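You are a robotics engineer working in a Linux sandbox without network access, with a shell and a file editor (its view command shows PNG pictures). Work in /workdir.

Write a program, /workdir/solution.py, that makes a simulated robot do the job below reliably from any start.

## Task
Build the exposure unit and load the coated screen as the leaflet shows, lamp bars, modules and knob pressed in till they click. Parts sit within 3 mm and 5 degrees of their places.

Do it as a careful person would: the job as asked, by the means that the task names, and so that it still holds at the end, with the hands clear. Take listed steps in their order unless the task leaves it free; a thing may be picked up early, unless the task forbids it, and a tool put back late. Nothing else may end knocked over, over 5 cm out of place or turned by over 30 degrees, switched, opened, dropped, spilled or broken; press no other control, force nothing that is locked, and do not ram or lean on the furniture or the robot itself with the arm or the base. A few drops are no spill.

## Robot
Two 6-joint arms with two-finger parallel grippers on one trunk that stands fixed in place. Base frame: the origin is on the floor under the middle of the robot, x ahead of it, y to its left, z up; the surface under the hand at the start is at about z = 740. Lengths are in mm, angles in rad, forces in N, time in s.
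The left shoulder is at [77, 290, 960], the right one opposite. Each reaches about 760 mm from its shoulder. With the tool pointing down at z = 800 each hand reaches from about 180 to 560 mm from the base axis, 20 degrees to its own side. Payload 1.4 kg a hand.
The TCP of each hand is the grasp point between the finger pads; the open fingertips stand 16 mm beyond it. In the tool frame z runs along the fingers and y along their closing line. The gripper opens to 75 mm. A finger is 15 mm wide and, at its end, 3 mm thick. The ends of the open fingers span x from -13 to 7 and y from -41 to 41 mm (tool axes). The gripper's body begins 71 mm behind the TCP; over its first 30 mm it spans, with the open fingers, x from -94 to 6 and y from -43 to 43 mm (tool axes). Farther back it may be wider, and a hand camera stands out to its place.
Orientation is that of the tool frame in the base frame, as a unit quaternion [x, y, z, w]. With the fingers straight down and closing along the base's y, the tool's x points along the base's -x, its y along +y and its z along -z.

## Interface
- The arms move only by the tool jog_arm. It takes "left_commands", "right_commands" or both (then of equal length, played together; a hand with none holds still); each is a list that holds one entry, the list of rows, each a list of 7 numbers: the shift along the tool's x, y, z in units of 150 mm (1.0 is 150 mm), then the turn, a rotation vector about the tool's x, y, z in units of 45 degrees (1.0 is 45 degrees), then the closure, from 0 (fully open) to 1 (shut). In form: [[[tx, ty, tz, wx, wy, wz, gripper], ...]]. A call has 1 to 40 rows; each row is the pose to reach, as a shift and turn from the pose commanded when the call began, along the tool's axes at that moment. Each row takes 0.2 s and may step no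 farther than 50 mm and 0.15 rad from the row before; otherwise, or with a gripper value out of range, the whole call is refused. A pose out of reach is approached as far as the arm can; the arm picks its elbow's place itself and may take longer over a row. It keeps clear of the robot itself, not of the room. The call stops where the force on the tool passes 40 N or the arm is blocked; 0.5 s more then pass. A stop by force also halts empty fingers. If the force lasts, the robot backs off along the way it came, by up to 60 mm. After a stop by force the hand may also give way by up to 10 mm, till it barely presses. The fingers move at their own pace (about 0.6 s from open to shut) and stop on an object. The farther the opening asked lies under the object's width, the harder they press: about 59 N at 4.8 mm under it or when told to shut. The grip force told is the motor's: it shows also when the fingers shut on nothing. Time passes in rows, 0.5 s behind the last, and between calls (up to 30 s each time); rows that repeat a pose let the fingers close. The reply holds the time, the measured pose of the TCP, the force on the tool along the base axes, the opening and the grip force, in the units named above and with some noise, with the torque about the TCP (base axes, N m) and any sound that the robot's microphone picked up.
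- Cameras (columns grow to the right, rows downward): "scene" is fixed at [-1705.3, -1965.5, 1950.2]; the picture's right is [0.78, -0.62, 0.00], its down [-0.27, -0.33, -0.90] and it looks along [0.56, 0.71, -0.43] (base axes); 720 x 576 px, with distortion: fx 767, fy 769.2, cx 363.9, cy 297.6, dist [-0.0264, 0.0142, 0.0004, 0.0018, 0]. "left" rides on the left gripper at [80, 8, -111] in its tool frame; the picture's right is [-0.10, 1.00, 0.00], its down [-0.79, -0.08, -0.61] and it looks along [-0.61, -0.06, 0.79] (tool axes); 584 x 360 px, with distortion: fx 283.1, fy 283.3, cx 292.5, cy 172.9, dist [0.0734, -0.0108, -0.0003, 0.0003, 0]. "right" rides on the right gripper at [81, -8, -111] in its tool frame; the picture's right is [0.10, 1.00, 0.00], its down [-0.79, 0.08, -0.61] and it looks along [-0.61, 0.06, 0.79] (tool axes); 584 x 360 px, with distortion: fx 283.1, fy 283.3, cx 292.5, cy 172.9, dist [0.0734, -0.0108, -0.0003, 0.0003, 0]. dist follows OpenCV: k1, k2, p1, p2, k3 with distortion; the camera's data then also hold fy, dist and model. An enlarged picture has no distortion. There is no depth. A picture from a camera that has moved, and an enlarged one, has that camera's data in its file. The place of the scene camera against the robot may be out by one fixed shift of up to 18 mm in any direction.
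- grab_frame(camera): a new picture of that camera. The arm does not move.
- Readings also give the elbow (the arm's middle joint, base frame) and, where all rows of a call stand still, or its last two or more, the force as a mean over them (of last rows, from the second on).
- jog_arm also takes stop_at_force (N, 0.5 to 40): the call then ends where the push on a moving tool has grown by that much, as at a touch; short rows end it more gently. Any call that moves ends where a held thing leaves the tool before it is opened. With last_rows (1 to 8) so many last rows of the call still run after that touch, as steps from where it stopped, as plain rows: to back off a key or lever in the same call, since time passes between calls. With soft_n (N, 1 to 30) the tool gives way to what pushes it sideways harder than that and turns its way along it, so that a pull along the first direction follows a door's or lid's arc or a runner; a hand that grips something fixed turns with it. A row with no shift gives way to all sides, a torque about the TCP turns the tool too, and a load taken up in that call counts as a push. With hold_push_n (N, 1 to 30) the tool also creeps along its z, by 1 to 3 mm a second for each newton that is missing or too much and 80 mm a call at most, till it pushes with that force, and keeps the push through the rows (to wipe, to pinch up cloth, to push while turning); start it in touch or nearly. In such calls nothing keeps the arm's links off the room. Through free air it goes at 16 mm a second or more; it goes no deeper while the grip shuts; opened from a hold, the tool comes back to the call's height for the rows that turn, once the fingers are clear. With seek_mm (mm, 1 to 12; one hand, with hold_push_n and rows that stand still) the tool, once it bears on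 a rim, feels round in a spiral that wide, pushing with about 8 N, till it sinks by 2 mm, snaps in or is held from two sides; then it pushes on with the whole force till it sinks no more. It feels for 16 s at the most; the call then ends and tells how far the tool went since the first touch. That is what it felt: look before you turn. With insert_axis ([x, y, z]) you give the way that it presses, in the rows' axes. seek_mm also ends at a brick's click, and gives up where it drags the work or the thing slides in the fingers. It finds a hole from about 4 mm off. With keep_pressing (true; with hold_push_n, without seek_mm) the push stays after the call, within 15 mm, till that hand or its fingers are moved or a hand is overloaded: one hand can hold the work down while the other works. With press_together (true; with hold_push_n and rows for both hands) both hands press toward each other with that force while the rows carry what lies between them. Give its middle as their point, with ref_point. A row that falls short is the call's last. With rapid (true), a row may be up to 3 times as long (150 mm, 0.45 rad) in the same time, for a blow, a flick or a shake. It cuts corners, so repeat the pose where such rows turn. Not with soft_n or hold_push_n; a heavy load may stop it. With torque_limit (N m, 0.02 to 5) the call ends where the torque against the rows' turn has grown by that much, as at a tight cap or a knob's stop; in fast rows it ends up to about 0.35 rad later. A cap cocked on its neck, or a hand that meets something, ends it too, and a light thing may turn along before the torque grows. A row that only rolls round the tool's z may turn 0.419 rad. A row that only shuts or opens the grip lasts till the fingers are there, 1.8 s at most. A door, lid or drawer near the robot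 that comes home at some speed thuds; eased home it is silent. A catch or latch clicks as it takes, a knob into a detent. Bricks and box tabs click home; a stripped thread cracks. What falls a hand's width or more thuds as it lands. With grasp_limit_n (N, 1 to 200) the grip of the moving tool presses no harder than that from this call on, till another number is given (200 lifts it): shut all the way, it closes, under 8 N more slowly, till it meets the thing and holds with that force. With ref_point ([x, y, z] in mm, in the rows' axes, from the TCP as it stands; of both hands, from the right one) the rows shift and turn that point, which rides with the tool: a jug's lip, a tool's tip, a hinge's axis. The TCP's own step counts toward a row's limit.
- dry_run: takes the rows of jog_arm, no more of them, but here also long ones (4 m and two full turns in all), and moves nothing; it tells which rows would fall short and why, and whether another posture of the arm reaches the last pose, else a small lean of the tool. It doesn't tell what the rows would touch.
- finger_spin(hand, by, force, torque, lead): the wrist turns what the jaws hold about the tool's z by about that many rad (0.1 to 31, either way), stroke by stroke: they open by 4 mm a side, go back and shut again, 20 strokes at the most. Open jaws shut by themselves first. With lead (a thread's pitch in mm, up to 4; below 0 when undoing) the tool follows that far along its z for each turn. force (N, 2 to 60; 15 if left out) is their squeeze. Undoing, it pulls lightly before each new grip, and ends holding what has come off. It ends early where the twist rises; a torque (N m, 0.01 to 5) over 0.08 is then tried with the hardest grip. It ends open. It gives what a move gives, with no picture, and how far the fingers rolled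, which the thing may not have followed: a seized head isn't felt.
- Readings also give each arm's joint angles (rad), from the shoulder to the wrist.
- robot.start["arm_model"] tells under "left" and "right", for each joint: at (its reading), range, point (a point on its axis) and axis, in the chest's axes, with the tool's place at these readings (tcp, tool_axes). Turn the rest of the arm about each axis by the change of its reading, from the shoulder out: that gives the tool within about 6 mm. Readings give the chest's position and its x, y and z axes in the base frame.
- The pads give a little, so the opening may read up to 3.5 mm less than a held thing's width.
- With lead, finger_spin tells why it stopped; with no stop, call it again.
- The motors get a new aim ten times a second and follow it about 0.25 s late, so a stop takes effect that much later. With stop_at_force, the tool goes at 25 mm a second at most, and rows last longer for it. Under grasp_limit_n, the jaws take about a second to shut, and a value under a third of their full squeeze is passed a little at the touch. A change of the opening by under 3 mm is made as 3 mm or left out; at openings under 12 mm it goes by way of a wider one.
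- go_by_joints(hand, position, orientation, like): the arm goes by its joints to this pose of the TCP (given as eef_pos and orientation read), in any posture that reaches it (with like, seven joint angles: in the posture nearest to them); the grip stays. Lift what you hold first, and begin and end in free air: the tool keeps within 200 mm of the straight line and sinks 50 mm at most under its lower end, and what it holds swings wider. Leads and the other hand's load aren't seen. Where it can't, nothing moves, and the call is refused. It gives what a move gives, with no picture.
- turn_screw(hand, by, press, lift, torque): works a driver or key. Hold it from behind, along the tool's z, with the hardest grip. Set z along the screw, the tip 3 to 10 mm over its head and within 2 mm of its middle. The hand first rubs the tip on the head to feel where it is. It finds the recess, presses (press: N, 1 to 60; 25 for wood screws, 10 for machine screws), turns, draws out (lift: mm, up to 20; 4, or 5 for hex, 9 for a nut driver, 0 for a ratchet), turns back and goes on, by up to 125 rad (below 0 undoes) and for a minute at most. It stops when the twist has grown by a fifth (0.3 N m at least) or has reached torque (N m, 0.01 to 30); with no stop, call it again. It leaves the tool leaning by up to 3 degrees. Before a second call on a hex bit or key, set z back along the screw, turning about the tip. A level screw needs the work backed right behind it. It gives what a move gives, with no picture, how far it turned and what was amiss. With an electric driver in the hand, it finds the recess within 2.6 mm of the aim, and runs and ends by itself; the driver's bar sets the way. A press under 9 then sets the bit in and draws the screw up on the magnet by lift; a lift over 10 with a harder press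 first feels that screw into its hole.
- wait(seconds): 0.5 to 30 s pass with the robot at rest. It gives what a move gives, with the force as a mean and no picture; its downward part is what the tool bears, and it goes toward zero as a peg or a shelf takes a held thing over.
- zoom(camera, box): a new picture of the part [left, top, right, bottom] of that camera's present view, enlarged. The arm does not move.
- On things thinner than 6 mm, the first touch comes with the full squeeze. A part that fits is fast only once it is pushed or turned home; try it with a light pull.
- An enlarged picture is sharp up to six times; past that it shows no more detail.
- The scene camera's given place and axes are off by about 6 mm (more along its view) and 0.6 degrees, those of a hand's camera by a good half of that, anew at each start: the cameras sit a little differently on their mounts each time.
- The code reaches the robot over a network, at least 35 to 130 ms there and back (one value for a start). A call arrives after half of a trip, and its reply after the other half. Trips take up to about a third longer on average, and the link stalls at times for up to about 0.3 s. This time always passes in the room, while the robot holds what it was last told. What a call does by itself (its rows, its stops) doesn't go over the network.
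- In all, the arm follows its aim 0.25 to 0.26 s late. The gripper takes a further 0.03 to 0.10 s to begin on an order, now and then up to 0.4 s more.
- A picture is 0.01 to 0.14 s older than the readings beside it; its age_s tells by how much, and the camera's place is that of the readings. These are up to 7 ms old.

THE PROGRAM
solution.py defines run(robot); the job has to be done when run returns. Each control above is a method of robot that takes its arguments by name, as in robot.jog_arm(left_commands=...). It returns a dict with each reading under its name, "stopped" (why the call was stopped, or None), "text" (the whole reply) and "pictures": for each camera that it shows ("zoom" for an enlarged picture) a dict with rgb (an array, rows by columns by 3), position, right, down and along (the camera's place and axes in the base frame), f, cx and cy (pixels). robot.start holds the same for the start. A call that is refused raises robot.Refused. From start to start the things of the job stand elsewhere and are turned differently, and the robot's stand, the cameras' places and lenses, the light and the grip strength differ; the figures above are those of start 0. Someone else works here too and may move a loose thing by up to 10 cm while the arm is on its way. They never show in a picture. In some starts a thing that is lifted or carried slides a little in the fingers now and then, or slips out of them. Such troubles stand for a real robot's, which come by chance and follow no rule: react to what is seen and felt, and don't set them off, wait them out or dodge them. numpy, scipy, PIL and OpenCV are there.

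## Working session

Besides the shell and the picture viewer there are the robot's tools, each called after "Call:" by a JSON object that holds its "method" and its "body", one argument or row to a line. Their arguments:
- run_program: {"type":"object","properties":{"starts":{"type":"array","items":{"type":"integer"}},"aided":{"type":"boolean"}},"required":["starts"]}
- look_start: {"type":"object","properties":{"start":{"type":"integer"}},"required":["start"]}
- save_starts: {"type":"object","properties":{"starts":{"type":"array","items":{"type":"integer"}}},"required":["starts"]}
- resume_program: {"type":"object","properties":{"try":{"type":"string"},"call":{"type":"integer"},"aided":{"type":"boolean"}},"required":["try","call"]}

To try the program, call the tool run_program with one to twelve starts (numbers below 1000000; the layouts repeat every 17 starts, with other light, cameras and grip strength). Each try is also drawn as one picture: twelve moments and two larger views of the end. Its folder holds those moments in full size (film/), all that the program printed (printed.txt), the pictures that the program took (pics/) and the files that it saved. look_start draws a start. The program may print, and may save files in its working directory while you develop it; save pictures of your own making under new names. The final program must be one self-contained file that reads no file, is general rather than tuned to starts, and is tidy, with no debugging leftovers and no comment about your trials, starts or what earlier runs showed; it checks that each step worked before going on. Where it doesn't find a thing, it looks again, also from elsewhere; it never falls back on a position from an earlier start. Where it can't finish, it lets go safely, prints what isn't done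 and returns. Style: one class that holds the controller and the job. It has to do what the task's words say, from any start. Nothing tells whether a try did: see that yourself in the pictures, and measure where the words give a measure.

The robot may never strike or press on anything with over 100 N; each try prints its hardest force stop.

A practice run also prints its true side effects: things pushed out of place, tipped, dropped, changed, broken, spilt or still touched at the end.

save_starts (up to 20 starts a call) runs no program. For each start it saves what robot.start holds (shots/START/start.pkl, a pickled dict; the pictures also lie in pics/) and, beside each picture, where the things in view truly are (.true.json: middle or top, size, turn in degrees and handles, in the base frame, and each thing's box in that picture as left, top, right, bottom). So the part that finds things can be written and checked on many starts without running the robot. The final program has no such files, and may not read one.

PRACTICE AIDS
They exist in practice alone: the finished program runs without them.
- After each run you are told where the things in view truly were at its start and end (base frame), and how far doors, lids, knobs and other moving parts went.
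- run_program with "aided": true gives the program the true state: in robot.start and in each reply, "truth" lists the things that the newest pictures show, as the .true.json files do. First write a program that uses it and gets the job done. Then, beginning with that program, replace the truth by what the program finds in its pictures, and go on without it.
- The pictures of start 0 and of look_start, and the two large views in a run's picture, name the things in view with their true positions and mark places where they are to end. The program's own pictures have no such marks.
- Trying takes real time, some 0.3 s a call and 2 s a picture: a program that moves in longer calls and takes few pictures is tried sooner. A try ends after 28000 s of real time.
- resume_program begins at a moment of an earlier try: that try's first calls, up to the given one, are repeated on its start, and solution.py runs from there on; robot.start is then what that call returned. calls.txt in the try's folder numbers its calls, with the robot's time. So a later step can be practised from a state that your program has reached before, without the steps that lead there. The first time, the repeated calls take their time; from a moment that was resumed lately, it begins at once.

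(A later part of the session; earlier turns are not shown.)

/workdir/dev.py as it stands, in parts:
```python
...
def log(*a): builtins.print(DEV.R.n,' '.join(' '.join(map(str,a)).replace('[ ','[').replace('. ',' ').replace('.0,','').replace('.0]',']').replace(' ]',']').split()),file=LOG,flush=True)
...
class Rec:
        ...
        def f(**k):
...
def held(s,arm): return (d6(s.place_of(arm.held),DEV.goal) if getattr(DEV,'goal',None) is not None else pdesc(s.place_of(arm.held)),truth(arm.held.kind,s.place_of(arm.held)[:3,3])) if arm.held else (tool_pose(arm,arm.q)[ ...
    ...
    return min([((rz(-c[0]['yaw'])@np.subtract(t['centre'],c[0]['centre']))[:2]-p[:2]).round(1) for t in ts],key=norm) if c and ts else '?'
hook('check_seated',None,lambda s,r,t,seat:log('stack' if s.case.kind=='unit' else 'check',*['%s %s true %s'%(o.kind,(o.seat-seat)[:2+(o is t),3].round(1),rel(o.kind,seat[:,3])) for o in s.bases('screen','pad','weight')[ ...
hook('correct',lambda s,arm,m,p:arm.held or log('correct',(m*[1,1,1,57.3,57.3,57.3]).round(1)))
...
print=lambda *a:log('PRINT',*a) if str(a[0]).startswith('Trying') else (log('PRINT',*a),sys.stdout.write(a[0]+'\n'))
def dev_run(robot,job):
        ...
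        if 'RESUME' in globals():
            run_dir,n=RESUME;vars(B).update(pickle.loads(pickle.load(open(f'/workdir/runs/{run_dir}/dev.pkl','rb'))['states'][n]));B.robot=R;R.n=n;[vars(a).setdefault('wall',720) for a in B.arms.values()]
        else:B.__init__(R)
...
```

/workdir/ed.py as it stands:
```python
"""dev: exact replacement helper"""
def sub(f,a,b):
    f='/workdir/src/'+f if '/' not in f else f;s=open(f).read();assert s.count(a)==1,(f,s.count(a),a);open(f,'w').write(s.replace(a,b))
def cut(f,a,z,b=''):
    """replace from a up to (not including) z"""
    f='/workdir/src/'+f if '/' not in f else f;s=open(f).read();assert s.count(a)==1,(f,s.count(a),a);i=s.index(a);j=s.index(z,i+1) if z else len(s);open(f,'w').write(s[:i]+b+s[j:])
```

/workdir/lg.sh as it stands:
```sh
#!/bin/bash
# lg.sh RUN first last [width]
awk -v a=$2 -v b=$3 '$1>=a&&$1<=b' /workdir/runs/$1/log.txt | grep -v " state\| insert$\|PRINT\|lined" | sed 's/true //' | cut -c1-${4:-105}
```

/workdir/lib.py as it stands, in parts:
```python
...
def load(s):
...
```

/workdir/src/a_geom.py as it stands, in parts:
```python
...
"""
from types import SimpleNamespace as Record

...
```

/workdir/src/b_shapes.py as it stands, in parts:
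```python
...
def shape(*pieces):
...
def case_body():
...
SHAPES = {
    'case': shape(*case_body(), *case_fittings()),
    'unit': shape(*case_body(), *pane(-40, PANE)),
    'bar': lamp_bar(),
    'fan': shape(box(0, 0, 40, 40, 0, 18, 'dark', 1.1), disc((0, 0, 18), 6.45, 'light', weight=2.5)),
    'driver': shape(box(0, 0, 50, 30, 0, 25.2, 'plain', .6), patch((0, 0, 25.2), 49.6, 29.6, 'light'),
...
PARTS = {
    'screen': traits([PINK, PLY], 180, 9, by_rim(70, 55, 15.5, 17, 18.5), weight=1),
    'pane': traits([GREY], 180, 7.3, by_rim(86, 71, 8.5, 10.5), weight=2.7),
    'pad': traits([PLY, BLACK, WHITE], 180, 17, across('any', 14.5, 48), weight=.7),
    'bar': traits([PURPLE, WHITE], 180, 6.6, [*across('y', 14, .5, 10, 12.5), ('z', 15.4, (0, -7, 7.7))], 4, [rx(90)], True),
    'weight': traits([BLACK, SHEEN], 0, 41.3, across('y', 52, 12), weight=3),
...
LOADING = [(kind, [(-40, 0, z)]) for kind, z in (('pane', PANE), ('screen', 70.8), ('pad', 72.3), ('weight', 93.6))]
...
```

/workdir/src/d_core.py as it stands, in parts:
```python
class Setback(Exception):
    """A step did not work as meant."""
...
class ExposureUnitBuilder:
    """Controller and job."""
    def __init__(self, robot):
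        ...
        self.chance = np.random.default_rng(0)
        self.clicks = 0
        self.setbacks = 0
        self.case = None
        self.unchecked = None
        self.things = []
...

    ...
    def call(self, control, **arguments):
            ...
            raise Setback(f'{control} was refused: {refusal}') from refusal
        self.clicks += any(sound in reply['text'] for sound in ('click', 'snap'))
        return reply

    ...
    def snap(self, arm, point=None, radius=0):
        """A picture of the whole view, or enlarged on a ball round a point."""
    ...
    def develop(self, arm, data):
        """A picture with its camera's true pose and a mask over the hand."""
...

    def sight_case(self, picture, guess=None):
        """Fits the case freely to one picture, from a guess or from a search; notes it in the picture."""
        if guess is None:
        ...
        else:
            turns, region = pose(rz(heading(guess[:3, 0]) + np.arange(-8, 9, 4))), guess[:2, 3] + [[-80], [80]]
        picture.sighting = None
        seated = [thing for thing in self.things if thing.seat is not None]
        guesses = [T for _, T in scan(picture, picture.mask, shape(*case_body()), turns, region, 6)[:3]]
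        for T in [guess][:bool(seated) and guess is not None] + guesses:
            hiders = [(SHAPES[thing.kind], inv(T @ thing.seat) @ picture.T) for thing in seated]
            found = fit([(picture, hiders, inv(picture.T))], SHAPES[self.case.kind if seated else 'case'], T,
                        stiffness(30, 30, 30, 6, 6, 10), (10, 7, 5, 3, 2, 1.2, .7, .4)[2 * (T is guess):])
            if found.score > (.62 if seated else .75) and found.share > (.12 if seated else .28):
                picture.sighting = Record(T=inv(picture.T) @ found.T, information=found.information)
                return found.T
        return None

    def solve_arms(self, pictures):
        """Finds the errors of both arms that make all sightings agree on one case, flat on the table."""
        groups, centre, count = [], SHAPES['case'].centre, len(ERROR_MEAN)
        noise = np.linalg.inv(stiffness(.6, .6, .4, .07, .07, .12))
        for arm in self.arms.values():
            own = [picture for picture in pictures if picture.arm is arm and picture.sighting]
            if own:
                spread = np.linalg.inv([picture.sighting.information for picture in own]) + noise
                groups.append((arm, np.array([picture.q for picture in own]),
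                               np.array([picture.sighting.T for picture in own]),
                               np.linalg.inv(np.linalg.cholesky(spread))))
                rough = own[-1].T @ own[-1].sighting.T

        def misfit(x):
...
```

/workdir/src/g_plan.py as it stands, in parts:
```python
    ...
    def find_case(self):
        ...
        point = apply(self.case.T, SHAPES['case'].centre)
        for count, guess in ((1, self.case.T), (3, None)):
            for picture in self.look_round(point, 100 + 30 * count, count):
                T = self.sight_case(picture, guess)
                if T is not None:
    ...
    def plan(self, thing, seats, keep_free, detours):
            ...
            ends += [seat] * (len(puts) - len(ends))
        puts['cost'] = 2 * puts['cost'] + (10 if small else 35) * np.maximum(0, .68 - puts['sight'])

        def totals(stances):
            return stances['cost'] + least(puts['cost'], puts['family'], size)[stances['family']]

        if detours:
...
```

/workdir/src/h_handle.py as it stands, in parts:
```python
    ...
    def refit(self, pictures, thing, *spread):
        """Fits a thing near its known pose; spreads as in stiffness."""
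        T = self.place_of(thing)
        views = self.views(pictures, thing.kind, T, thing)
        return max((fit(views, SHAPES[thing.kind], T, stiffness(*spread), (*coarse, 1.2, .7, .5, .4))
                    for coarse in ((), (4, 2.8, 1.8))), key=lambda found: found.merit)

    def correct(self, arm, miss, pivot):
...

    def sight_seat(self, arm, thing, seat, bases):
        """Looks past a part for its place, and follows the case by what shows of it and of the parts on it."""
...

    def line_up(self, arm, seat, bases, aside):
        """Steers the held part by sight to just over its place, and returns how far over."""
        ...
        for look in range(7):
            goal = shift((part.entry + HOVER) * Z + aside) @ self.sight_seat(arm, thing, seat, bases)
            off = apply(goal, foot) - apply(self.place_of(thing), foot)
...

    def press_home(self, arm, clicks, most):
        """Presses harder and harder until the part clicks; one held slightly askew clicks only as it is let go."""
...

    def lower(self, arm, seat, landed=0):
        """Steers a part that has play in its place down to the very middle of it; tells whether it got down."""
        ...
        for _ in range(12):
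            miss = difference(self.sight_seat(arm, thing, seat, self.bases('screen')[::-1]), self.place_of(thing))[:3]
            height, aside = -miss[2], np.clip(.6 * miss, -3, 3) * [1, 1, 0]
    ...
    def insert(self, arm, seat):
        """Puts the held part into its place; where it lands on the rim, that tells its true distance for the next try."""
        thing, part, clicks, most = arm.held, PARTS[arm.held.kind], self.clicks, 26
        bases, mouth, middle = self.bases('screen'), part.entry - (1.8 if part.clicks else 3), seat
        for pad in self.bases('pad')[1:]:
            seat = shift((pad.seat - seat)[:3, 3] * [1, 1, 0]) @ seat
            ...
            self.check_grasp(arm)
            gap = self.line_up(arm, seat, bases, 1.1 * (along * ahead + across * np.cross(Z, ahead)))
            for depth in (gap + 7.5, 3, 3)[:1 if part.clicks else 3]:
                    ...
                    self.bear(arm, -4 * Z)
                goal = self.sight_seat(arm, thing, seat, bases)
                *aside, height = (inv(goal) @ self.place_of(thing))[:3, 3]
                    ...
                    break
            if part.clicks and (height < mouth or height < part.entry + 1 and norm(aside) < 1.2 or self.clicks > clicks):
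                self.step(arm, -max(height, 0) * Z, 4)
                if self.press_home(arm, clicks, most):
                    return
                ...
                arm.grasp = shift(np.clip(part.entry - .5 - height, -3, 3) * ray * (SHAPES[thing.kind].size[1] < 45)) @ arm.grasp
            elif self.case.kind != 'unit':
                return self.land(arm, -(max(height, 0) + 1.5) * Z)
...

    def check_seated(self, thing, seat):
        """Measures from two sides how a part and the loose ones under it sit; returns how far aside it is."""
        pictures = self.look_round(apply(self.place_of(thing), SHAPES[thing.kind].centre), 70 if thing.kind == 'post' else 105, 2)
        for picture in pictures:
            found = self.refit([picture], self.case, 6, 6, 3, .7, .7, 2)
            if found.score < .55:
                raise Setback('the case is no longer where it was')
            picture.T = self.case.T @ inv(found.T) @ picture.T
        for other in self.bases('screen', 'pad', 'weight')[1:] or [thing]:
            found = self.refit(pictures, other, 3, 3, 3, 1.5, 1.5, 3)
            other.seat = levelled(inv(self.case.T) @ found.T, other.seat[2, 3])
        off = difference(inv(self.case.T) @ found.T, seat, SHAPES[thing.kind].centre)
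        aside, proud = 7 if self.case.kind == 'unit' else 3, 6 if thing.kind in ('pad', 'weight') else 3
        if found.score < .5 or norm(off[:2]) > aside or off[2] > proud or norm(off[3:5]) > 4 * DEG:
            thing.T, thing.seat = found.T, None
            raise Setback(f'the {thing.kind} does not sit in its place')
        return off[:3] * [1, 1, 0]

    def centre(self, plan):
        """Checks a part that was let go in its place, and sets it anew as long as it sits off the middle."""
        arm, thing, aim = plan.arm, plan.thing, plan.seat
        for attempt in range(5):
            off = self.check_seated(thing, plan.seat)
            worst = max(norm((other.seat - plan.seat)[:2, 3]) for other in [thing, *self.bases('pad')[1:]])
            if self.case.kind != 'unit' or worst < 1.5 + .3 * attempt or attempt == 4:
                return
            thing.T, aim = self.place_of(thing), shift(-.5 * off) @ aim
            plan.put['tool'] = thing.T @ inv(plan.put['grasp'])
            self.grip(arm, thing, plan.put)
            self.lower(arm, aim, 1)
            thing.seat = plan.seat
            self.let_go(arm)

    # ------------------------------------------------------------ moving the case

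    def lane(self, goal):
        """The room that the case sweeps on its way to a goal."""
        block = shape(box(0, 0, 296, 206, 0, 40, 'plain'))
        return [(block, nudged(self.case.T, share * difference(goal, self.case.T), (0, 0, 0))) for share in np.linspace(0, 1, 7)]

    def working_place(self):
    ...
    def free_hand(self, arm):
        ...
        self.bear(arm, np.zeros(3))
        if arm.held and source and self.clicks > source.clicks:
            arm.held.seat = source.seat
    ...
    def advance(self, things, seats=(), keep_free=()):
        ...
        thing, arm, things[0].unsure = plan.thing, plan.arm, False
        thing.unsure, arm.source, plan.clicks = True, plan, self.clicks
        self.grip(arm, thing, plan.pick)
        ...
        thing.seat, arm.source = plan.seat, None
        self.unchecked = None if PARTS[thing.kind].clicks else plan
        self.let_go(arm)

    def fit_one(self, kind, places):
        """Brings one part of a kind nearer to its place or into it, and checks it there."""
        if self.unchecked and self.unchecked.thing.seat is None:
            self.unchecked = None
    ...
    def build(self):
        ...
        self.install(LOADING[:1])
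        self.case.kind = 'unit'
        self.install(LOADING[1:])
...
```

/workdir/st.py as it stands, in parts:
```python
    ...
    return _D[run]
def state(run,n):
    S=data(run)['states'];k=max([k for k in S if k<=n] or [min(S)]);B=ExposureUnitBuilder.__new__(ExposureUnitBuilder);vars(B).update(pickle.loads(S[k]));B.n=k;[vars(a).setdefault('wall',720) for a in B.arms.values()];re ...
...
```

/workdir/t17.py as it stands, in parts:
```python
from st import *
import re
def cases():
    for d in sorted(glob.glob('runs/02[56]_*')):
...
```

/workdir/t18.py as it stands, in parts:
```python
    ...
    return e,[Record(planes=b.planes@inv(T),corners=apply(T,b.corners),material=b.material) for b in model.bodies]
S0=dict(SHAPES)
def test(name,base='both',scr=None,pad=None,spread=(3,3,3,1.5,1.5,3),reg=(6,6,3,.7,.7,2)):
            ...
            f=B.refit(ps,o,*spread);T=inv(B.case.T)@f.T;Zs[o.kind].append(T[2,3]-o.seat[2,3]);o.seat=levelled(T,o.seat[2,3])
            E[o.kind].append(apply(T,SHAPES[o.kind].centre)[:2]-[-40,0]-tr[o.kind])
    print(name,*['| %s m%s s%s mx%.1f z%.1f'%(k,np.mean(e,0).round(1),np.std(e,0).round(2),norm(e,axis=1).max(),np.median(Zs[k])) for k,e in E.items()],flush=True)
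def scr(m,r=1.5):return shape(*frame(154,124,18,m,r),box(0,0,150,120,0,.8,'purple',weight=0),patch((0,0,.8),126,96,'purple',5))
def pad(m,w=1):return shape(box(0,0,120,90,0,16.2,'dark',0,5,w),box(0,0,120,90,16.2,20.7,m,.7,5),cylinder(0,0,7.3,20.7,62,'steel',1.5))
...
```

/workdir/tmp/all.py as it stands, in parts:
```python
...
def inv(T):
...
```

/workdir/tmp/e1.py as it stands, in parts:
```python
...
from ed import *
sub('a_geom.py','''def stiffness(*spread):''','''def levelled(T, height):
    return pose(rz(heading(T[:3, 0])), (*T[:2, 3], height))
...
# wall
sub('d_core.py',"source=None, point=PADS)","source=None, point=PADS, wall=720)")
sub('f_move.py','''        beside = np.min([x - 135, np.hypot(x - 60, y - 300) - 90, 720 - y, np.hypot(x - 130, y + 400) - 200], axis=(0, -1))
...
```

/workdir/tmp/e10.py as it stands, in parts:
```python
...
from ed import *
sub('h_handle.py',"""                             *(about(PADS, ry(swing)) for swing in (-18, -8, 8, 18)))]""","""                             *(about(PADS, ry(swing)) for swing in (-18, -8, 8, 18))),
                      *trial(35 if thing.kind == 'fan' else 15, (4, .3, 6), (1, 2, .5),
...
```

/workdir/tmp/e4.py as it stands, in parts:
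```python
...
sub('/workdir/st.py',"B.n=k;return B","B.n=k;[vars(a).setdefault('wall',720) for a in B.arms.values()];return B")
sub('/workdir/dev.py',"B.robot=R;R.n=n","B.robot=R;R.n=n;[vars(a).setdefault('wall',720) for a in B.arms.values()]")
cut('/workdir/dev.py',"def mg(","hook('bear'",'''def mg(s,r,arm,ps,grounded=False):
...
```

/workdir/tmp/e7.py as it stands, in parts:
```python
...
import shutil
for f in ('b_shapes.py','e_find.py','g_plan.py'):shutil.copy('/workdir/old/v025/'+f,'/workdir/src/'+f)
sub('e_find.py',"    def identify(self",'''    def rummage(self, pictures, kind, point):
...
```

```bash
cd /workdir && python3 - <<'E'
s=open('t18.py').read()
s=s.replace("-tr[o.kind])\n","-tr[o.kind])\n            if V and norm(E[o.kind][-1])>1.9:print('   ',name,run,n,o.kind,E[o.kind][-1].round(1),tr[o.kind],'%.2f'%f.score)\n").replace("S0=dict(SHAPES)","S0=dict(SHAPES);V=1")
open('t18.py','w').write(s)
E
export OMP_NUM_THREADS=1 OPENBLAS_NUM_THREADS=1
(python3 t18.py "F=(1.5,1.5,.2,.1,.1,1.5);test('A','pane',spread=F);test('C','pane',scr=scr('gold'),pad=pad('light',0),spread=F)" >tmp/a & python3 t18.py "F=(1.5,1.5,.2,.1,.1,1.5);test('B','pane',scr=scr('gold'),spread=F);test('D','pane',scr=scr('gold'),pad=pad('light'),spread=F)" > tmp/b; wait); cat tmp/a tmp/b
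```

```text
    A 025_start22 1489 weight [-1.9  0.8] [-1.  -0.3] 0.98
    A 026_start27 1145 screen [-1.6  1. ] [1. 1.] 0.94
    A 026_start27 1242 screen [7.2 1. ] [1. 1.] 0.87
    A 026_start27 1242 pad [-0.6  1.8] [1. 0.] 0.95
    A 026_start40 839 screen [-0.3  2. ] [ 1.  -1.7] 0.87
A | screen m[-0.1  0.1] s[0.93 0.64] mx7.2 z0.2 | pad m[-0.2  0.1] s[0.52 0.7 ] mx1.9 z0.5 | weight m[-0.5 -0. ] s[0.43 0.65] mx2.0 z0.3
    C 025_start22 1489 weight [-1.9  0.8] [-1.  -0.3] 0.98
    C 025_start32 798 screen [ 0.1 11.9] [ 1. -1.] 0.66
    C 026_start27 1145 screen [-1.6  1.1] [1. 1.] 0.77
    C 026_start27 1242 pad [-0.8  1.8] [1. 0.] 0.72
    C 026_start32 887 screen [-1.  -1.9] [ 3. -1.] 0.65
    C 026_start50 1061 screen [-0.2  2.2] [1.  1.7] 0.61
C | screen m[-0.2  0.2] s[0.57 1.42] mx11.9 z0.1 | pad m[-0.2  0.2] s[0.53 0.71] mx2.0 z0.1 | weight m[-0.5 -0. ] s[0.43 0.65] mx2.0 z0.3
    B 025_start22 1489 weight [-1.9  0.8] [-1.  -0.3] 0.98
    B 025_start32 798 screen [ 0.1 11.9] [ 1. -1.] 0.66
    B 026_start27 1145 screen [-1.6  1.1] [1. 1.] 0.77
    B 026_start27 1242 pad [-0.6  1.8] [1. 0.] 0.95
    B 026_start32 887 screen [-1.  -1.9] [ 3. -1.] 0.65
    B 026_start50 1061 screen [-0.2  2.2] [1.  1.7] 0.61
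B | screen m[-0.2  0.2] s[0.57 1.42] mx11.9 z0.1 | pad m[-0.2  0.1] s[0.52 0.7 ] mx1.9 z0.5 | weight m[-0.5 -0. ] s[0.43 0.65] mx2.0 z0.3
    D 025_start22 1489 weight [-1.9  0.8] [-1.  -0.3] 0.98
    D 025_start32 798 screen [ 0.1 11.9] [ 1. -1.] 0.66
    D 026_start27 1145 screen [-1.6  1.1] [1. 1.] 0.77
    D 026_start27 1242 pad [-0.8  1.8] [1. 0.] 0.71
    D 026_start32 887 screen [-1.  -1.9] [ 3. -1.] 0.65
    D 026_start50 1061 screen [-0.2  2.2] [1.  1.7] 0.61
D | screen m[-0.2  0.2] s[0.57 1.42] mx11.9 z0.1 | pad m[-0.2  0.1] s[0.53 0.71] mx2.0 z0.1 | weight m[-0.5 -0. ] s[0.43 0.65] mx2.0 z0.3
```

```bash
cd /workdir && python3 - <<'E'
from ed import *
sub('h_handle.py','''        T = self.place_of(thing)
        views = self.views(pictures, thing.kind, T, thing)
        return max((fit(views, SHAPES[thing.kind], T, stiffness(*spread), (*coarse, 1.2, .7, .5, .4))
                    for coarse in ((), (4, 2.8, 1.8))), key=lambda found: found.merit)
''','''        T = self.place_of(thing)
        views = self.views(pictures, thing.kind, T, thing)
        fits = [fit(views, SHAPES[thing.kind], T, stiffness(*spread), (*coarse, 1.2, .7, .5, .4)) for coarse in ((), (4, 2.8, 1.8))]
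        return max(fits, key=lambda found: found.merit - (norm((found.T - T)[:2, 3]) / spread[0]) ** 2)
''')
E
export OMP_NUM_THREADS=1 OPENBLAS_NUM_THREADS=1
(python3 t18.py "F=(1.5,1.5,.2,.1,.1,1.5);test('A','pane',spread=F);F=(3,3,.2,.1,.1,1.5);test('A3','pane',spread=F)" >tmp/a & python3 t18.py "
F=(1.5,1.5,.2,.1,.1,1.5)
def outer(m):
    s=scr(m);e=s.edges;s.edges=e[(abs(e['point'][:,0])>76)|(abs(e['point'][:,1])>61)|(e['sort']==MARKING)];return s
test('B','pane',scr=outer('gold'),spread=F);test('D','pane',scr=outer('plain'),spread=F)" > tmp/b; wait); cat tmp/a tmp/b
```

```text
    A 025_start22 1489 weight [-1.9  0.8] [-1.  -0.3] 0.98
    A 026_start27 1242 pad [-0.6  1.8] [1. 0.] 0.95
    A 026_start40 839 screen [-0.3  2. ] [ 1.  -1.7] 0.87
A | screen m[-0.2  0.1] s[0.55 0.64] mx2.0 z0.2 | pad m[-0.2  0.1] s[0.52 0.7 ] mx1.9 z0.5 | weight m[-0.5 -0. ] s[0.43 0.65] mx2.0 z0.3
    A3 025_start22 1489 weight [-1.9  0.8] [-1.  -0.3] 0.98
    A3 026_start27 1242 pad [-0.6  1.8] [1. 0.] 0.95
    A3 026_start40 839 screen [-0.3  2. ] [ 1.  -1.7] 0.87
    A3 026_start40 857 screen [-0.2  9.3] [ 0.  -0.7] 0.88
A3 | screen m[-0.2  0.2] s[0.55 1.12] mx9.3 z0.2 | pad m[-0.2  0.1] s[0.52 0.7 ] mx1.9 z0.5 | weight m[-0.5 -0. ] s[0.43 0.65] mx2.0 z0.3
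    B 025_start22 1489 weight [-1.9  0.8] [-1.  -0.3] 0.98
    B 026_start27 1145 screen [-1.6  1. ] [1. 1.] 0.84
    B 026_start27 1242 pad [-0.6  1.8] [1. 0.] 0.95
B | screen m[-0.2  0.1] s[0.6  0.66] mx1.9 z0.2 | pad m[-0.2  0.1] s[0.51 0.7 ] mx1.9 z0.5 | weight m[-0.5 -0. ] s[0.43 0.65] mx2.0 z0.3
    D 025_start20 875 screen [-0.4  1.9] [-0.1  0.9] 0.79
    D 025_start22 1489 weight [-1.9  0.8] [-1.  -0.3] 0.98
    D 026_start27 1145 screen [-1.6  1. ] [1. 1.] 0.92
    D 026_start27 1242 pad [-0.6  1.8] [1. 0.] 0.95
D | screen m[-0.2  0.2] s[0.57 0.7 ] mx2.0 z0.2 | pad m[-0.2  0.2] s[0.51 0.7 ] mx1.9 z0.5 | weight m[-0.5 -0. ] s[0.43 0.65] mx2.0 z0.3
```

```bash
cd /workdir && python3 - <<'E'
from ed import *
H='h_handle.py'
sub(H,'''        T = self.place_of(thing)
        views = self.views(pictures, thing.kind, T, thing)
        fits = [fit(views, SHAPES[thing.kind], T, stiffness(*spread), (*coarse, 1.2, .7, .5, .4)) for coarse in ((), (4, 2.8, 1.8))]
''','''        T, model = self.place_of(thing), SHAPES['unit' if thing is self.case and self.loading else thing.kind]
        views = self.views(pictures, thing.kind, T, thing)
        fits = [fit(views, model, T, stiffness(*spread), (*coarse, 1.2, .7, .5, .4)) for coarse in ((), (4, 2.8, 1.8))]
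''')
cut(H,'    def sight_seat(','    def line_up(','''    def seated(self, *kinds):
        return [thing for kind in kinds for thing in self.things if thing.kind == kind and thing.seat is not None]

    def landmarks(self):
        """What tells where the case is; the last is the nearest to the work."""
        return [self.case, *self.seated('pane')] if self.loading else [self.case]

    def sight_seat(self, arm, seat):
        """Looks past the held part for its place, and follows the case by what shows of it."""
        radius = max(norm(SHAPES[arm.held.kind].size[:2]) / 2 + 45, 120 * self.loading)
        picture, goal = self.snap(arm, self.place_of(arm.held)[:3, 3], radius), None
        for mark in self.landmarks():
            found = self.refit([picture], mark, 3, 3, 1, .3, .3, 1.5)
            if found.score > .55 and found.sought > 20:
                goal = found.T @ inv(self.place_of(mark)) @ self.case.T @ seat
                self.case.T = levelled(goal, TABLE + seat[2, 3]) @ inv(seat)
        if goal is None:
            raise Setback('the case is no longer where it was')
        return goal

''')
sub(H,'def line_up(self, arm, seat, bases, aside)','def line_up(self, arm, seat, aside)')
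sub(H,'aside) @ self.sight_seat(arm, thing, seat, bases)','aside) @ self.sight_seat(arm, seat)')
sub(H,"self.sight_seat(arm, thing, seat, self.bases('screen')[::-1])","self.sight_seat(arm, seat)")
sub(H,"goal = self.sight_seat(arm, thing, seat, bases)","goal = self.sight_seat(arm, seat)")
sub(H,"bases, mouth, middle = self.bases('screen'), part","mouth, middle = part")
sub(H,"for pad in self.bases('pad')[1:]:","for pad in self.seated('pad'):")
sub(H,"self.line_up(arm, seat, bases, 1.1","self.line_up(arm, seat, 1.1")
sub(H,"elif self.case.kind != 'unit':","elif not self.loading:")
sub(H,"self.case.kind = 'unit'","self.loading = True")
cut(H,'    def check_seated(','    # ------------------------------------------------------------ moving the case','''    def check_seated(self, thing, seat):
        """Measures from several sides whether a part sits in its place, and where it and the loose ones under it sit."""
        middle = SHAPES[thing.kind].centre
        pictures = self.look_round(apply(self.place_of(thing), middle), 70 if thing.kind == 'post' else 105, 2 + self.loading)
        for mark, spread in zip(self.landmarks(), ((6, 6, 3, .7, .7, 2), (2, 2, 2, .3, .3, 1))):
            fits = [self.refit([picture], mark, *spread) for picture in pictures]
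            for picture, found in zip(pictures, fits):
                picture.T = self.place_of(mark) @ inv(found.T) @ picture.T
            pictures = [picture for picture, found in zip(pictures, fits) if found.score > .55]
            if len(pictures) < 2:
                raise Setback('the case is no longer where it was')
        found = self.refit(pictures, thing, 3, 3, 3, 1.5, 1.5, 3)
        off = difference(inv(self.case.T) @ found.T, seat, middle)
        aside, proud = 9 if self.loading else 3, 6 if thing.kind in ('pad', 'weight') else 3
        if found.score < .5 or norm(off[:2]) > aside or off[2] > proud or norm(off[3:5]) > 4 * DEG:
            thing.T, thing.seat = found.T, None
            raise Setback(f'the {thing.kind} does not sit in its place')
        for other in self.seated('screen', 'pad', 'weight') or [thing]:
            found = self.refit(pictures, other, 1.5, 1.5, .2, .1, .1, 1.5) if self.loading else found
            other.seat = levelled(inv(self.case.T) @ found.T, other.seat[2, 3])

    def centre(self, plan):
        """Checks a part that was let go in its place, and sets it anew as long as the load sits off the middle.

        A screen that has been shoved aside is pushed back with what lies in it."""
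        arm, thing, aim = plan.arm, plan.thing, plan.seat
        for attempt in range(6):
            self.check_seated(thing, plan.seat)
            offs = [(other.seat - plan.seat)[:3, 3] * [1, 1, 0] for other in self.seated('screen', 'pad', 'weight')]
            limit = min(2.4, 1.3 + .2 * len(offs) + .2 * attempt)
            if all(norm(off) < limit for off in offs) or attempt == 5:
                return
            thing.T, aim = self.place_of(thing), shift(-.5 * np.mean(offs[1:] or offs, axis=0)) @ aim
            plan.put['tool'] = thing.T @ inv(plan.put['grasp'])
            self.grip(arm, thing, plan.put)
            if len(offs) > 1 and norm(offs[0]) > limit:
                play = 2.6 if thing.kind == 'pad' else 3.6
                self.lower(arm, shift(-play * np.sign(offs[0]) * (np.abs(offs[0]) > 1)) @ aim, 1)
            self.lower(arm, aim, 1)
            thing.seat = plan.seat
            self.let_go(arm)

''')
sub('d_core.py',"SHAPES[self.case.kind if seated else 'case']","SHAPES['unit' if self.loading else 'case']")
sub('d_core.py',"        self.case = None\n","        self.loading = False\n        self.case = None\n")
sub('g_plan.py',"""np.maximum(0, .68 - puts['sight'])
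""","""np.maximum(0, .68 - puts['sight'])
        if kind in ('pad', 'weight'):
            # Only from over a corner does the camera see sides of the pane that run both ways.
            puts['cost'] += 8 * np.maximum(0, np.abs(np.cos(2 * DEG * heading((inv(self.case.T) @ puts['tool'])[:, :3, 1]))) - .55)
""")
sub('/workdir/dev.py',"s.case.kind=='unit'","s.loading");sub('/workdir/dev.py',"s.bases('screen','pad','weight')[1:]","s.seated('screen','pad','weight')")
E
./lg.sh 026_start39 712 730 120; grep -H "pop" runs/02[2-6]_*/log.txt | cut -c1-140; cp -r src old/v026b 2>/dev/null
```

```text
712 see 0.93 [-2.6 -0.4 7.8 -0.2 0.4 0.4] [409 115 783] y91 T1
715 bear -4 [-0.7 -2 0.3 -0.5 0.4 0.1] [411 113 776] y90 T1 F 2.5
716 see 0.93 [-0.5 -1.7 1.3 -0.4 0.4 0] [411 113 776] y90 T1
718 bear -9 [-1.1 -2.7 -0.3 -0.5 0.5 -0] [411 113 776] y91 T1 F 9.1
719 bear -14 [-1 -4 -0.8 -0.5 0.6 -0.1] [411 113 776] y91 T1 F 13.1
720 >> ['heard: snap']
720 bear -19 [-2.9 -4.4 -2.7 -1 0.6 0] [411 114 775] y90 T1 F 17.8
721 bear -4 [-0.2 -2.3 0.3 -0.4 0.2 -0] [411 114 775] y91 T1 F 5.0
722 >> ['heard: pop']
722 bear 0 [0.3 -1.7 2.5 -0.1 -0 0] [411 113 776] y91 T1 F 1.0
724 plan driver 22.3 r@[665 -145 773] tilt41 ask3 m16 -> r@[458 112 789] tilt59 ask0 m8
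727 refit driver 1.00 n47 [1.3 1.2 0.4 -0.5 -0.1 -0.2]
727 correct [0.6 0.4 -0.9 -0.7 -0 -0.5]
runs/023_start4/log.txt:405 >> ['heard: pop']
runs/024_start13/log.txt:357 >> ['heard: pop', ]
runs/026_start39/log.txt:722 >> ['heard: pop']
```

```bash
cd /workdir; ./lg.sh 023_start4 400 408 110; ./lg.sh 024_start13 352 360 110; ./lg.sh 026_start39 560 712 100 | grep -v "refit\|correct\|grasp1" | tail -75
```

```text
402 grasp 0.78 n68 [0.1 -0.3 -1.5 3.4 -4.5 -2.3]
402 refit case 0.19 n360 [-2.5 -1.4 1.3 -0.1 -0.2 2]
402 SETBACK in sight_seat the case is no longer where it was
404 set_down
405 >> ['heard: pop']
406 grasp 0.95 n68 [-0 0.4 0.7 -5.6 4.2 2]
352 see 0.79/0.93 [0.2 -0.2 0.6 0.1 -0.3 0.1] [516 87 776] y-160 T1
354 bear -9 [0.6 0.3 0.3 -0 -0.4 0.1] [516 87 776] y-160 T1 F 9.3
355 bear -14 [0.1 0.7 -0.9 0 -0.3 -0] [516 87 776] y-160 T1 F 12.8
356 >> ['heard: snap', ]
356 bear -19 [-1.1 0.6 -2.4 0.2 -0.2 -0.1] [516 87 776] y-160 T1 F 17.6
357 >> ['heard: pop', ]
357 bear -4 [0 -0.3 0.5 -0 -0.5 -0.2] [516 87 776] y-160 T0 F 5.8
358 bear 0 [1.3 -0.8 2.3 -0 -1 -0.1] [516 87 776] y-160 T0 F 0.5
360 plan driver 5.9 r@[305 -322 775] tilt15 ask0 m16 -> r@[297 155 766] tilt14 ask0 m16 STAGE
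560 see 0.95 [-1.5 0 10.8 -0.1 0 0.2] [410 116 786] y91 T1
562 bear -4 [-0.4 -3 1.6 -0.6 -0.1 -0.1] [411 113 776] y91 T1 F 1.9
563 see 0.91 [-0.2 -2.4 1.7 -0.6 -0.2 -0] [411 113 776] y91 T1
565 bear -9 [-0.5 -2.4 -0.2 -0.8 -0.4 0.2] [411 114 776] y91 T1 F 10.1
566 bear -15 [-1.7 -3.9 -2.3 -0.9 -0.3 0.3] [411 114 776] y91 T1 F 14.2
567 bear -21 [-1.2 -6.2 -3.4 -0.9 -0.2 0.2] [411 114 776] y91 T1 F 20.5
568 bear -27 [-3 -8.3 -6.6 -1.2 0.1 0.2] [411 114 776] y91 T0 F 26.3
569 bear -33 [-5.4 -9.8 -12.7 -1.6 0.8 0.2] [411 114 776] y91 T0 F 31.2
570 bear -4 [0 -2.7 -0.5 0.1 -0.4 0.3] [411 114 776] y91 T0 F 5.0
571 bear 0 [0.3 -2.3 1.6 0.2 -0.5 0.3] [411 113 776] y91 T0 F -0.9
575 bear 0 [0.2 -1.5 1.4 0.3 -0.5 0.2] [411 114 777] y91 T0 F 0.8
579 see 0.94 [-0.5 -0.9 8.2 0.1 0.2 -0] [411 115 783] y91 T0
581 see 0.94 [1 1.3 10.9 0.2 -0.2 0.1] [412 117 786] y91 T0
583 see 0.94 [0.6 0.6 11.5 0 -0.1 0.1] [412 116 787] y91 T0
585 see 0.94 [0.6 0.2 8.5 -0 0.1 0] [412 116 783] y91 T1
587 bear -4 [-1.2 -2.6 0.6 -0.6 0.3 -0] [411 113 776] y91 T1 F 2.3
588 see 0.90 [-0.2 -2.6 1.4 -0.6 0.2 0] [411 113 776] y91 T1
590 bear -9 [-0.4 -3 0.8 -0.7 0.3 0.1] [411 113 776] y90 T1 F 8.6
591 bear -15 [-0.3 -4.4 -1.1 -0.9 0.1 0.2] [411 113 776] y91 T1 F 14.8
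592 bear -21 [-1.2 -6.2 -2.5 -1.1 0.1 0.2] [411 113 776] y91 T1 F 19.5
593 bear -27 [-3.5 -7.9 -5.1 -1.6 0.3 0.4] [411 113 776] y91 T1 F 26.2
594 bear -33 [-5.1 -10.5 -11.9 -1.9 0.9 0.3] [411 113 776] y91 T0 F 30.1
595 bear -4 [-0.1 -3.5 0.2 -0.3 -0.3 0.3] [411 113 776] y91 T0 F 5.8
596 bear 0 [0.5 -2.1 2.5 0.2 -0.6 0.4] [411 113 776] y91 T0 F 0.7
600 bear 0 [1 -3.8 2 -0.2 -0.6 0.2] [411 113 776] y91 T0 F 0.0
607 grasp3 0.74 n85 [-0.4 -0.1 -1 0 -0.3 -0.1]
610 see 0.92 [-3.5 2.1 11.6 0.2 -0.3 0.3] [408 119 785] y91 T0
612 see 0.92 [4.7 0.5 8.2 0.2 -0.1 -0.4] [416 117 782] y90 T0
614 see 0.94 [-0.7 1 9.7 0.1 0.2 -0.2] [410 118 784] y90 T1
616 see 0.94 [0.3 1.7 9.3 -0.1 0 -0.1] [411 119 783] y90 T1
618 bear -4 [0.8 1.9 7 0.1 -0.2 -0.1] [412 120 782] y90 T0 F 4.5
619 see 0.94 [1.1 2.6 8 0.2 -0.3 0] [412 120 782] y90 T0
620 bear 0 [1.5 7.3 6 0.4 -0.5 0] [412 120 782] y90 T0 F -1.4
624 see 0.94 [-0.6 0.7 10.4 0.1 -0.3 0.1] [411 114 787] y90 T0
626 see 0.92 [-1.3 -2.4 5.9 -0.3 0.2 0.2] [410 111 783] y91 T1
628 see 0.95 [-1.1 -1.8 9.7 0.1 0 -0] [410 112 787] y90 T1
630 see 0.93 [1.1 -1 11.6 0.3 -0.2 0] [412 112 789] y90 T0
632 see 0.93 [0.6 -2.7 10.6 0.1 -0 -0] [412 111 788] y90 T0
634 bear -4 [-0.1 -3.5 3.6 -0 -0.1 0.1] [412 110 782] y90 T0 F 3.7
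635 see 0.93 [0.6 -2.7 5 0.3 -0.2 0.1] [412 110 782] y90 T0
636 bear 0 [2.5 -3 6.4 0.4 -0.3 -0] [412 110 782] y90 T0 F -0.4
638 SETBACK in insert the fan does not go in
639 bear 0 [0.9 -1.4 9.1 -0 -0.1 -0.2] [411 112 784] y90 T1 F -0.2
641 set_down
648 grasp3 0.89 n84 [-0.2 -0 -1.3 -0 -0.1 0.1]
658 case [387.1 215.1 740] y-88.7 T0.0 [398 213 759] y-89 T0
658 find_again
665 inspect fan 0.89 [404.4 -216.6 756.5] y10.1 T13.6 [408 -220 755] y-79 T17
665 plan fan 6.5 r@[404 -217 773] tilt9 ask3 m16 -> r@[401 112 792] tilt22 ask0 m8
672 picked fan w 39.0 sag [0.7 0.6 -0.2 0.1 -0.1 0.3]
679 see 0.93 [-0.2 -3.5 20.4 -0 -0.4 -0.5] [411 111 796] y90 T4
681 see 0.93 [0.5 0.2 11.4 0.1 -0.1 0] [412 114 787] y91 T4
683 bear -4 [0.6 -2.6 0.1 -0.3 -0.1 -0] [411 114 777] y91 T4 F 4.4
684 see 0.94 [-0.3 -0.5 1.3 -0.1 -0.3 0.1] [411 114 777] y91 T4
686 bear -9 [-1.6 -0.2 -1.3 -0.3 -0.2 0.3] [411 114 776] y91 T4 F 9.6
687 bear -13 [-1 -1 -1.3 -0.3 -0.4 0.3] [411 114 776] y91 T4 F 13.4
688 bear -18 [-1.7 -2.9 -3 -0.5 -0.1 0.2] [411 114 776] y91 T3 F 16.4
689 bear -22 [-2.8 -4.2 -4.7 -0.7 0.1 0.2] [411 114 776] y91 T3 F 21.0
690 bear -26 [-5 -4.7 -6.5 -0.8 0.3 0.4] [411 114 776] y91 T3 F 25.2
691 bear -4 [-0.9 -0 0.2 0.6 -0.5 0.4] [411 114 776] y91 T3 F 2.9
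692 bear 0 [-0.4 0.6 1.3 0.7 -0.7 0.4] [411 114 777] y91 T3 F 0.7
696 bear 0 [0.3 -1 -0.5 0.7 -0.8 0.4] [411 114 776] y91 T0 F 0.6
700 see 0.94 [0.4 -0.8 9.5 0.1 -0 0.2] [412 114 785] y90 T1
702 see 0.94 [0.6 -0.2 10.3 0.1 -0 0.1] [412 115 786] y90 T1
704 see 0.95 [1.1 -0.2 12 0.1 -0.2 -0.3] [412 115 787] y90 T1
706 see 0.93 [-0.7 -0.7 6.3 -0 0.1 -0] [410 114 781] y90 T1
708 see 0.95 [1.2 0.5 10.7 -0 -0.1 -0] [412 115 786] y90 T1
710 see 0.94 [-1.5 0 7.7 -0.3 0.1 -0] [410 115 783] y90 T1
712 see 0.93 [-2.6 -0.4 7.8 -0.2 0.4 0.4] [409 115 783] y91 T1
```

```bash
cd /workdir && grep -oh "heard: [^']*" runs/02*/log.txt | sort | uniq -c; python3 - <<'E'
from ed import *
H='h_handle.py'
sub('a_geom.py','from types import','import re\nfrom types import')
sub('d_core.py',"self.clicks = 0","self.clicked = False")
sub('d_core.py',"""        self.clicks += any(sound in reply['text'] for sound in ('click', 'snap'))
""","""        for sound in re.findall(r'\\b(click|snap|pop)', reply['text']):
            self.clicked = sound != 'pop'
""")
cut(H,'    def press_home(','    def lower(','''    def press_home(self, arm, most):
        """Presses harder and harder until the part clicks; one held slightly askew clicks only as it is let go."""
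        for force in np.linspace(9, most, 5):
            if not self.clicked:
                self.bear(arm, -force * Z)
        self.bear(arm, -4 * Z)
        self.bear(arm, np.zeros(3))
        if not self.clicked:
            self.set_opening(arm, arm.width + 6)
            self.step(arm, 3 * Z)
        if not self.clicked:
            self.set_opening(arm, 0)
        return self.clicked

''')
sub(H,"thing, part, clicks, most = arm.held, PARTS[arm.held.kind], self.clicks, 26","thing, part, most = arm.held, PARTS[arm.held.kind], 26")
sub(H,"or self.clicks > clicks):","or self.clicked):")
sub(H,"self.press_home(arm, clicks, most)","self.press_home(arm, most)")
sub(H,"source and self.clicks > source.clicks:","source and self.clicked:")
sub(H,"thing.unsure, arm.source, plan.clicks = True, plan, self.clicks","thing.unsure, arm.source, self.clicked = True, plan, False")
sub(H,"""        self.unchecked = None if PARTS[thing.kind].clicks else plan
        self.let_go(arm)
""","""        self.unchecked = None if PARTS[thing.kind].clicks else plan
        self.let_go(arm)
        if PARTS[thing.kind].clicks and not self.clicked:
            thing.seat = None
            raise Setback(f'the {thing.kind} came loose again')
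""")
E
grep -n "clicks" src/*.py | cut -c1-110
sed -i "s/B.n=k;/B.n=k;up(B);/; s/^def state/def up(B):\n    vars(B).setdefault('loading',B.case.kind=='unit');B.case.kind='case';vars(B).setdefault('clicked',False)\ndef state/" st.py
sed -i "s/B.robot=R;R.n=n;/B.robot=R;R.n=n;vars(B).setdefault('loading',B.case.kind=='unit');B.case.kind='case';vars(B).setdefault('clicked',False);/" dev.py
cat > t19.py <<'E'
from st import *
r='026_start28';B=state(r,900);p=pic(B,r,958);print(pd(B.case.T))
for dy in(0,-8,-16,-24):
    T=B.sight_case(p,shift((0,dy,0))@B.case.T);print(dy,None if T is None else pd(T))
T=B.sight_case(p);print(None if T is None else pd(T))
E
python3 t19.py
```

```text
      3 heard: pop
    312 heard: snap
src/b_shapes.py:192:def traits(colours, period, entry, grips, count=1, lying=(), clicks=False, weight=.2):
src/b_shapes.py:195:    return Record(colours=colours, period=period, entry=entry, grips=grips, count=count, l
src/b_shapes.py:213:    'fan': traits([BLACK], 90, 5.5, across('y', 40, 14.5, 17), clicks=True),
src/b_shapes.py:215:    'driver': traits([GREY, CREAM], 180, 5.5, across('y', 30, 17.5) + across('x', 50, 17.5
src/h_handle.py:150:        """Presses harder and harder until the part clicks; one held slightly askew clicks
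src/h_handle.py:187:        mouth, middle = part.entry - (1.8 if part.clicks else 3), seat
src/h_handle.py:195:            for depth in (gap + 7.5, 3, 3)[:1 if part.clicks else 3]:
src/h_handle.py:197:                if part.clicks:
src/h_handle.py:203:            if part.clicks and (height < mouth or height < part.entry + 1 and norm(aside) 
src/h_handle.py:377:        self.unchecked = None if PARTS[thing.kind].clicks else plan
src/h_handle.py:379:        if PARTS[thing.kind].clicks and not self.clicked:
[544 102 740] y-87 T0
0 [538 104 744] y-87 T1
-8 [537 104 751] y-85 T5
-16 [538  91 747] y-89 T3
-24 [539  82 745] y-88 T2
None
```

```bash
cd /workdir && python3 - <<'E'
from ed import *
cut('d_core.py',"        picture.sighting = None\n","    def solve_arms",'''        seated = [thing for thing in self.things if thing.seat is not None]
        model, (x, _, z) = (SHAPES['pane'], LOADING[0][1][0]) if self.loading else (shape(*case_body()), np.zeros(3))
        lowered = Record(**{**vars(picture), 'T': shift(-z * Z) @ picture.T})
        prior = stiffness(30, 30, 3, .7, .7, 10) if seated else stiffness(30, 30, 30, 6, 6, 10)

        def trial(T, *coarse):
            hiders = [(SHAPES[thing.kind], inv(T @ thing.seat) @ picture.T) for thing in seated]
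            found = fit([(picture, hiders, inv(picture.T))], SHAPES['unit' if self.loading else 'case'], T, prior,
                        (*coarse, 3, 2, 1.2, .7, .4), levelled(T, TABLE))
            return [found] * bool(found.score > (.62 if seated else .75) and found.share > (.12 if seated else .28))

        fits = trial(guess, 5) if seated and guess is not None else []
        for _, T in scan(lowered, picture.mask, model, turns, region, 6)[:3]:
            if seated or not fits:
                fits += trial(levelled(T @ shift(-x * X), TABLE), 10, 7, 5)
        # The frames of the load lie so close together that a fit may take one for the other.
        for _ in range(2 * bool(self.loading and fits)):
            T = levelled(max(fits, key=lambda found: found.merit).T, TABLE)
            fits += [found for move in lattice([-11, 0, 11], [-11, 0, 11], [0]) for found in trial(T @ shift(move))]
        best = max(fits, key=lambda found: found.merit, default=None)
        picture.sighting = best and Record(T=inv(picture.T) @ best.T, information=best.information)
        return best and best.T

''')
E
cat > t20.py <<'E'
from st import *
import copy,time
C=pickle.load(open('tmp/stack.pkl','rb'));rng=np.random.default_rng(0);out=[];t=time.time();amp=float(sys.argv[1])
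for run,n,v,P,tr in C[::3]:
    B=ExposureUnitBuilder.__new__(ExposureUnitBuilder);vars(B).update(copy.deepcopy(v));up(B)
    j,h,q,w,f,c=P[0];arm=B.arms[h];arm.q,arm.width=q,w;p=B.develop(arm,dict(rgb=cv2.imdecode(j,1)[...,::-1],f=f,cx=c[0]+.5,cy=c[1]+.5))
    T=B.sight_case(p,shift(np.r_[rng.uniform(-amp,amp,2),0])@B.case.T if amp else None)
    out.append('-' if T is None else '%.0f'%norm((T-B.case.T)[:2,3]))
print(amp,*out,'t',time.time()-t)
E
export OMP_NUM_THREADS=1 OPENBLAS_NUM_THREADS=1; python3 t19.py; python3 t20.py 40 & python3 t20.py 0; wait
```

```text
[544 102 740] y-87 T0
0 [538 105 745] y-87 T1
-8 [538 105 745] y-87 T1
-16 [538 105 745] y-87 T1
-24 [538 105 745] y-87 T1
None
40.0 3 2 - 4 4 1 1 4 2 4 1 3 2 5 4 2 5 2 1 40 3 - 2 5 1 4 3 0 3 2 2 3 t 18.272688388824463
0.0 79 2 4 4 4 7 80 75 2 4 1 3 - - 78 78 - 2 1 83 3 5 2 80 1 - 3 57 3 2 80 5 t 30.41139268875122
```

```bash
cd /workdir && python3 - <<'E'
from ed import *
sub('d_core.py',"def sight_case(self, picture, guess=None):","def sight_case(self, picture, guess=None, doubt=8):")
sub('d_core.py',"""            turns, region = pose(rz(heading(guess[:3, 0]) + np.arange(-8, 9, 4))), guess[:2, 3] + [[-80], [80]]
""","""            turns = pose(rz(heading(guess[:3, 0]) + np.arange(-doubt, doubt + 1, 4)))
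            region = guess[:2, 3] + (64 + 2 * doubt) * np.array([[-1], [1]])
""")
sub('d_core.py','''"""Fits the case freely to one picture, from a guess or from a search; notes it in the picture."""''','''"""Fits the case to one picture, anywhere or within doubt degrees of a guess; notes it in the picture."""''')
sub('g_plan.py',"for count, guess in ((1, self.case.T), (3, None)):","for count, doubt in ((1, 8), (3, 48)):")
sub('g_plan.py',"self.sight_case(picture, guess)","self.sight_case(picture, self.case.T, doubt)")
E
sed -i 's/@B.case.T if amp else None)/@B.case.T,int(sys.argv[2]))/' t20.py
cat > t21.py <<'E'
from st import *
for d in sorted(glob.glob('runs/026_*')):
    run=d[5:];o=[]
    for l in open(d+'/log.txt'):
        if (' plan pad' in l or ' plan weight' in l) and 'STAGE' not in l:
            w=l.split();B=state(run,int(w[0]));k=w[2];ts=[t for t in B.things if t.kind==k and t.seat is None]
            if ts:
                P=B.choose(ts,B.open_seats(k,dict(LOADING)[k]),());o.append('%s %s>%.1f t%d a%d%s'%(k,w[3],P.cost,180-tilt(P.put['tool']),heading((inv(B.case.T)@P.put['tool'])[:3,1])%90,'S'*(P.seat is None)))
    print(run,*o,sep=' | ')
E
export OMP_NUM_THREADS=1 OPENBLAS_NUM_THREADS=1; python3 t20.py 90 48 & python3 t21.py; wait
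```

```text
026_start19 | pad 5.8>8.3 t37 a15 | weight 1.4>1.4 t14 a60
026_start24 | pad 0.8>0.8 t7 a60 | weight 0.8>0.9 t14 a59 | weight 0.8>0.8 t7 a59
026_start27 | pad 3.8>5.7 t14 a29 | weight 0.7>0.8 t14 a60
026_start28 | pad 1.3>2.4 t14 a44 | weight 1.0>1.8 t22 a52
026_start29 | pad 2.4>2.4 t22 a30 | pad 2.4>2.4 t7 a29 | weight 0.9>0.9 t14 a37 | weight 0.9>0.9 t14 a37
026_start31 | pad 0.9>0.9 t14 a44 | weight 4.5>5.7 t30 a67
026_start32 | pad 3.2>3.6 t14 a29 | weight 0.9>0.9 t14 a60
026_start39 | pad 0.9>2.6 t7 a30 | pad 1.2>1.9 t7 a45 | weight 0.8>1.6 t22 a59
026_start40 | pad 2.9>3.4 t14 a29 | weight 4.2>5.5 t30 a67
026_start42 | pad 4.0>6.5 t30 a75 | weight 3.8>6.3 t30 a75
026_start47 | pad 3.3>3.3 t30 a45 | weight 0.8>0.8 t7 a37
026_start50 | pad 6.2>6.2 t45 a59 | weight 4.9>5.5 t37 a59
90.0 3 2 4 4 4 7 1 4 2 4 1 3 - 5 6 2 5 2 1 38 3 5 2 5 1 4 3 42 3 2 2 5 t 20.30264639854431
```

```bash
cd /workdir && ./mk.sh && cp -r src old/v027
```

```text
(no output)
```

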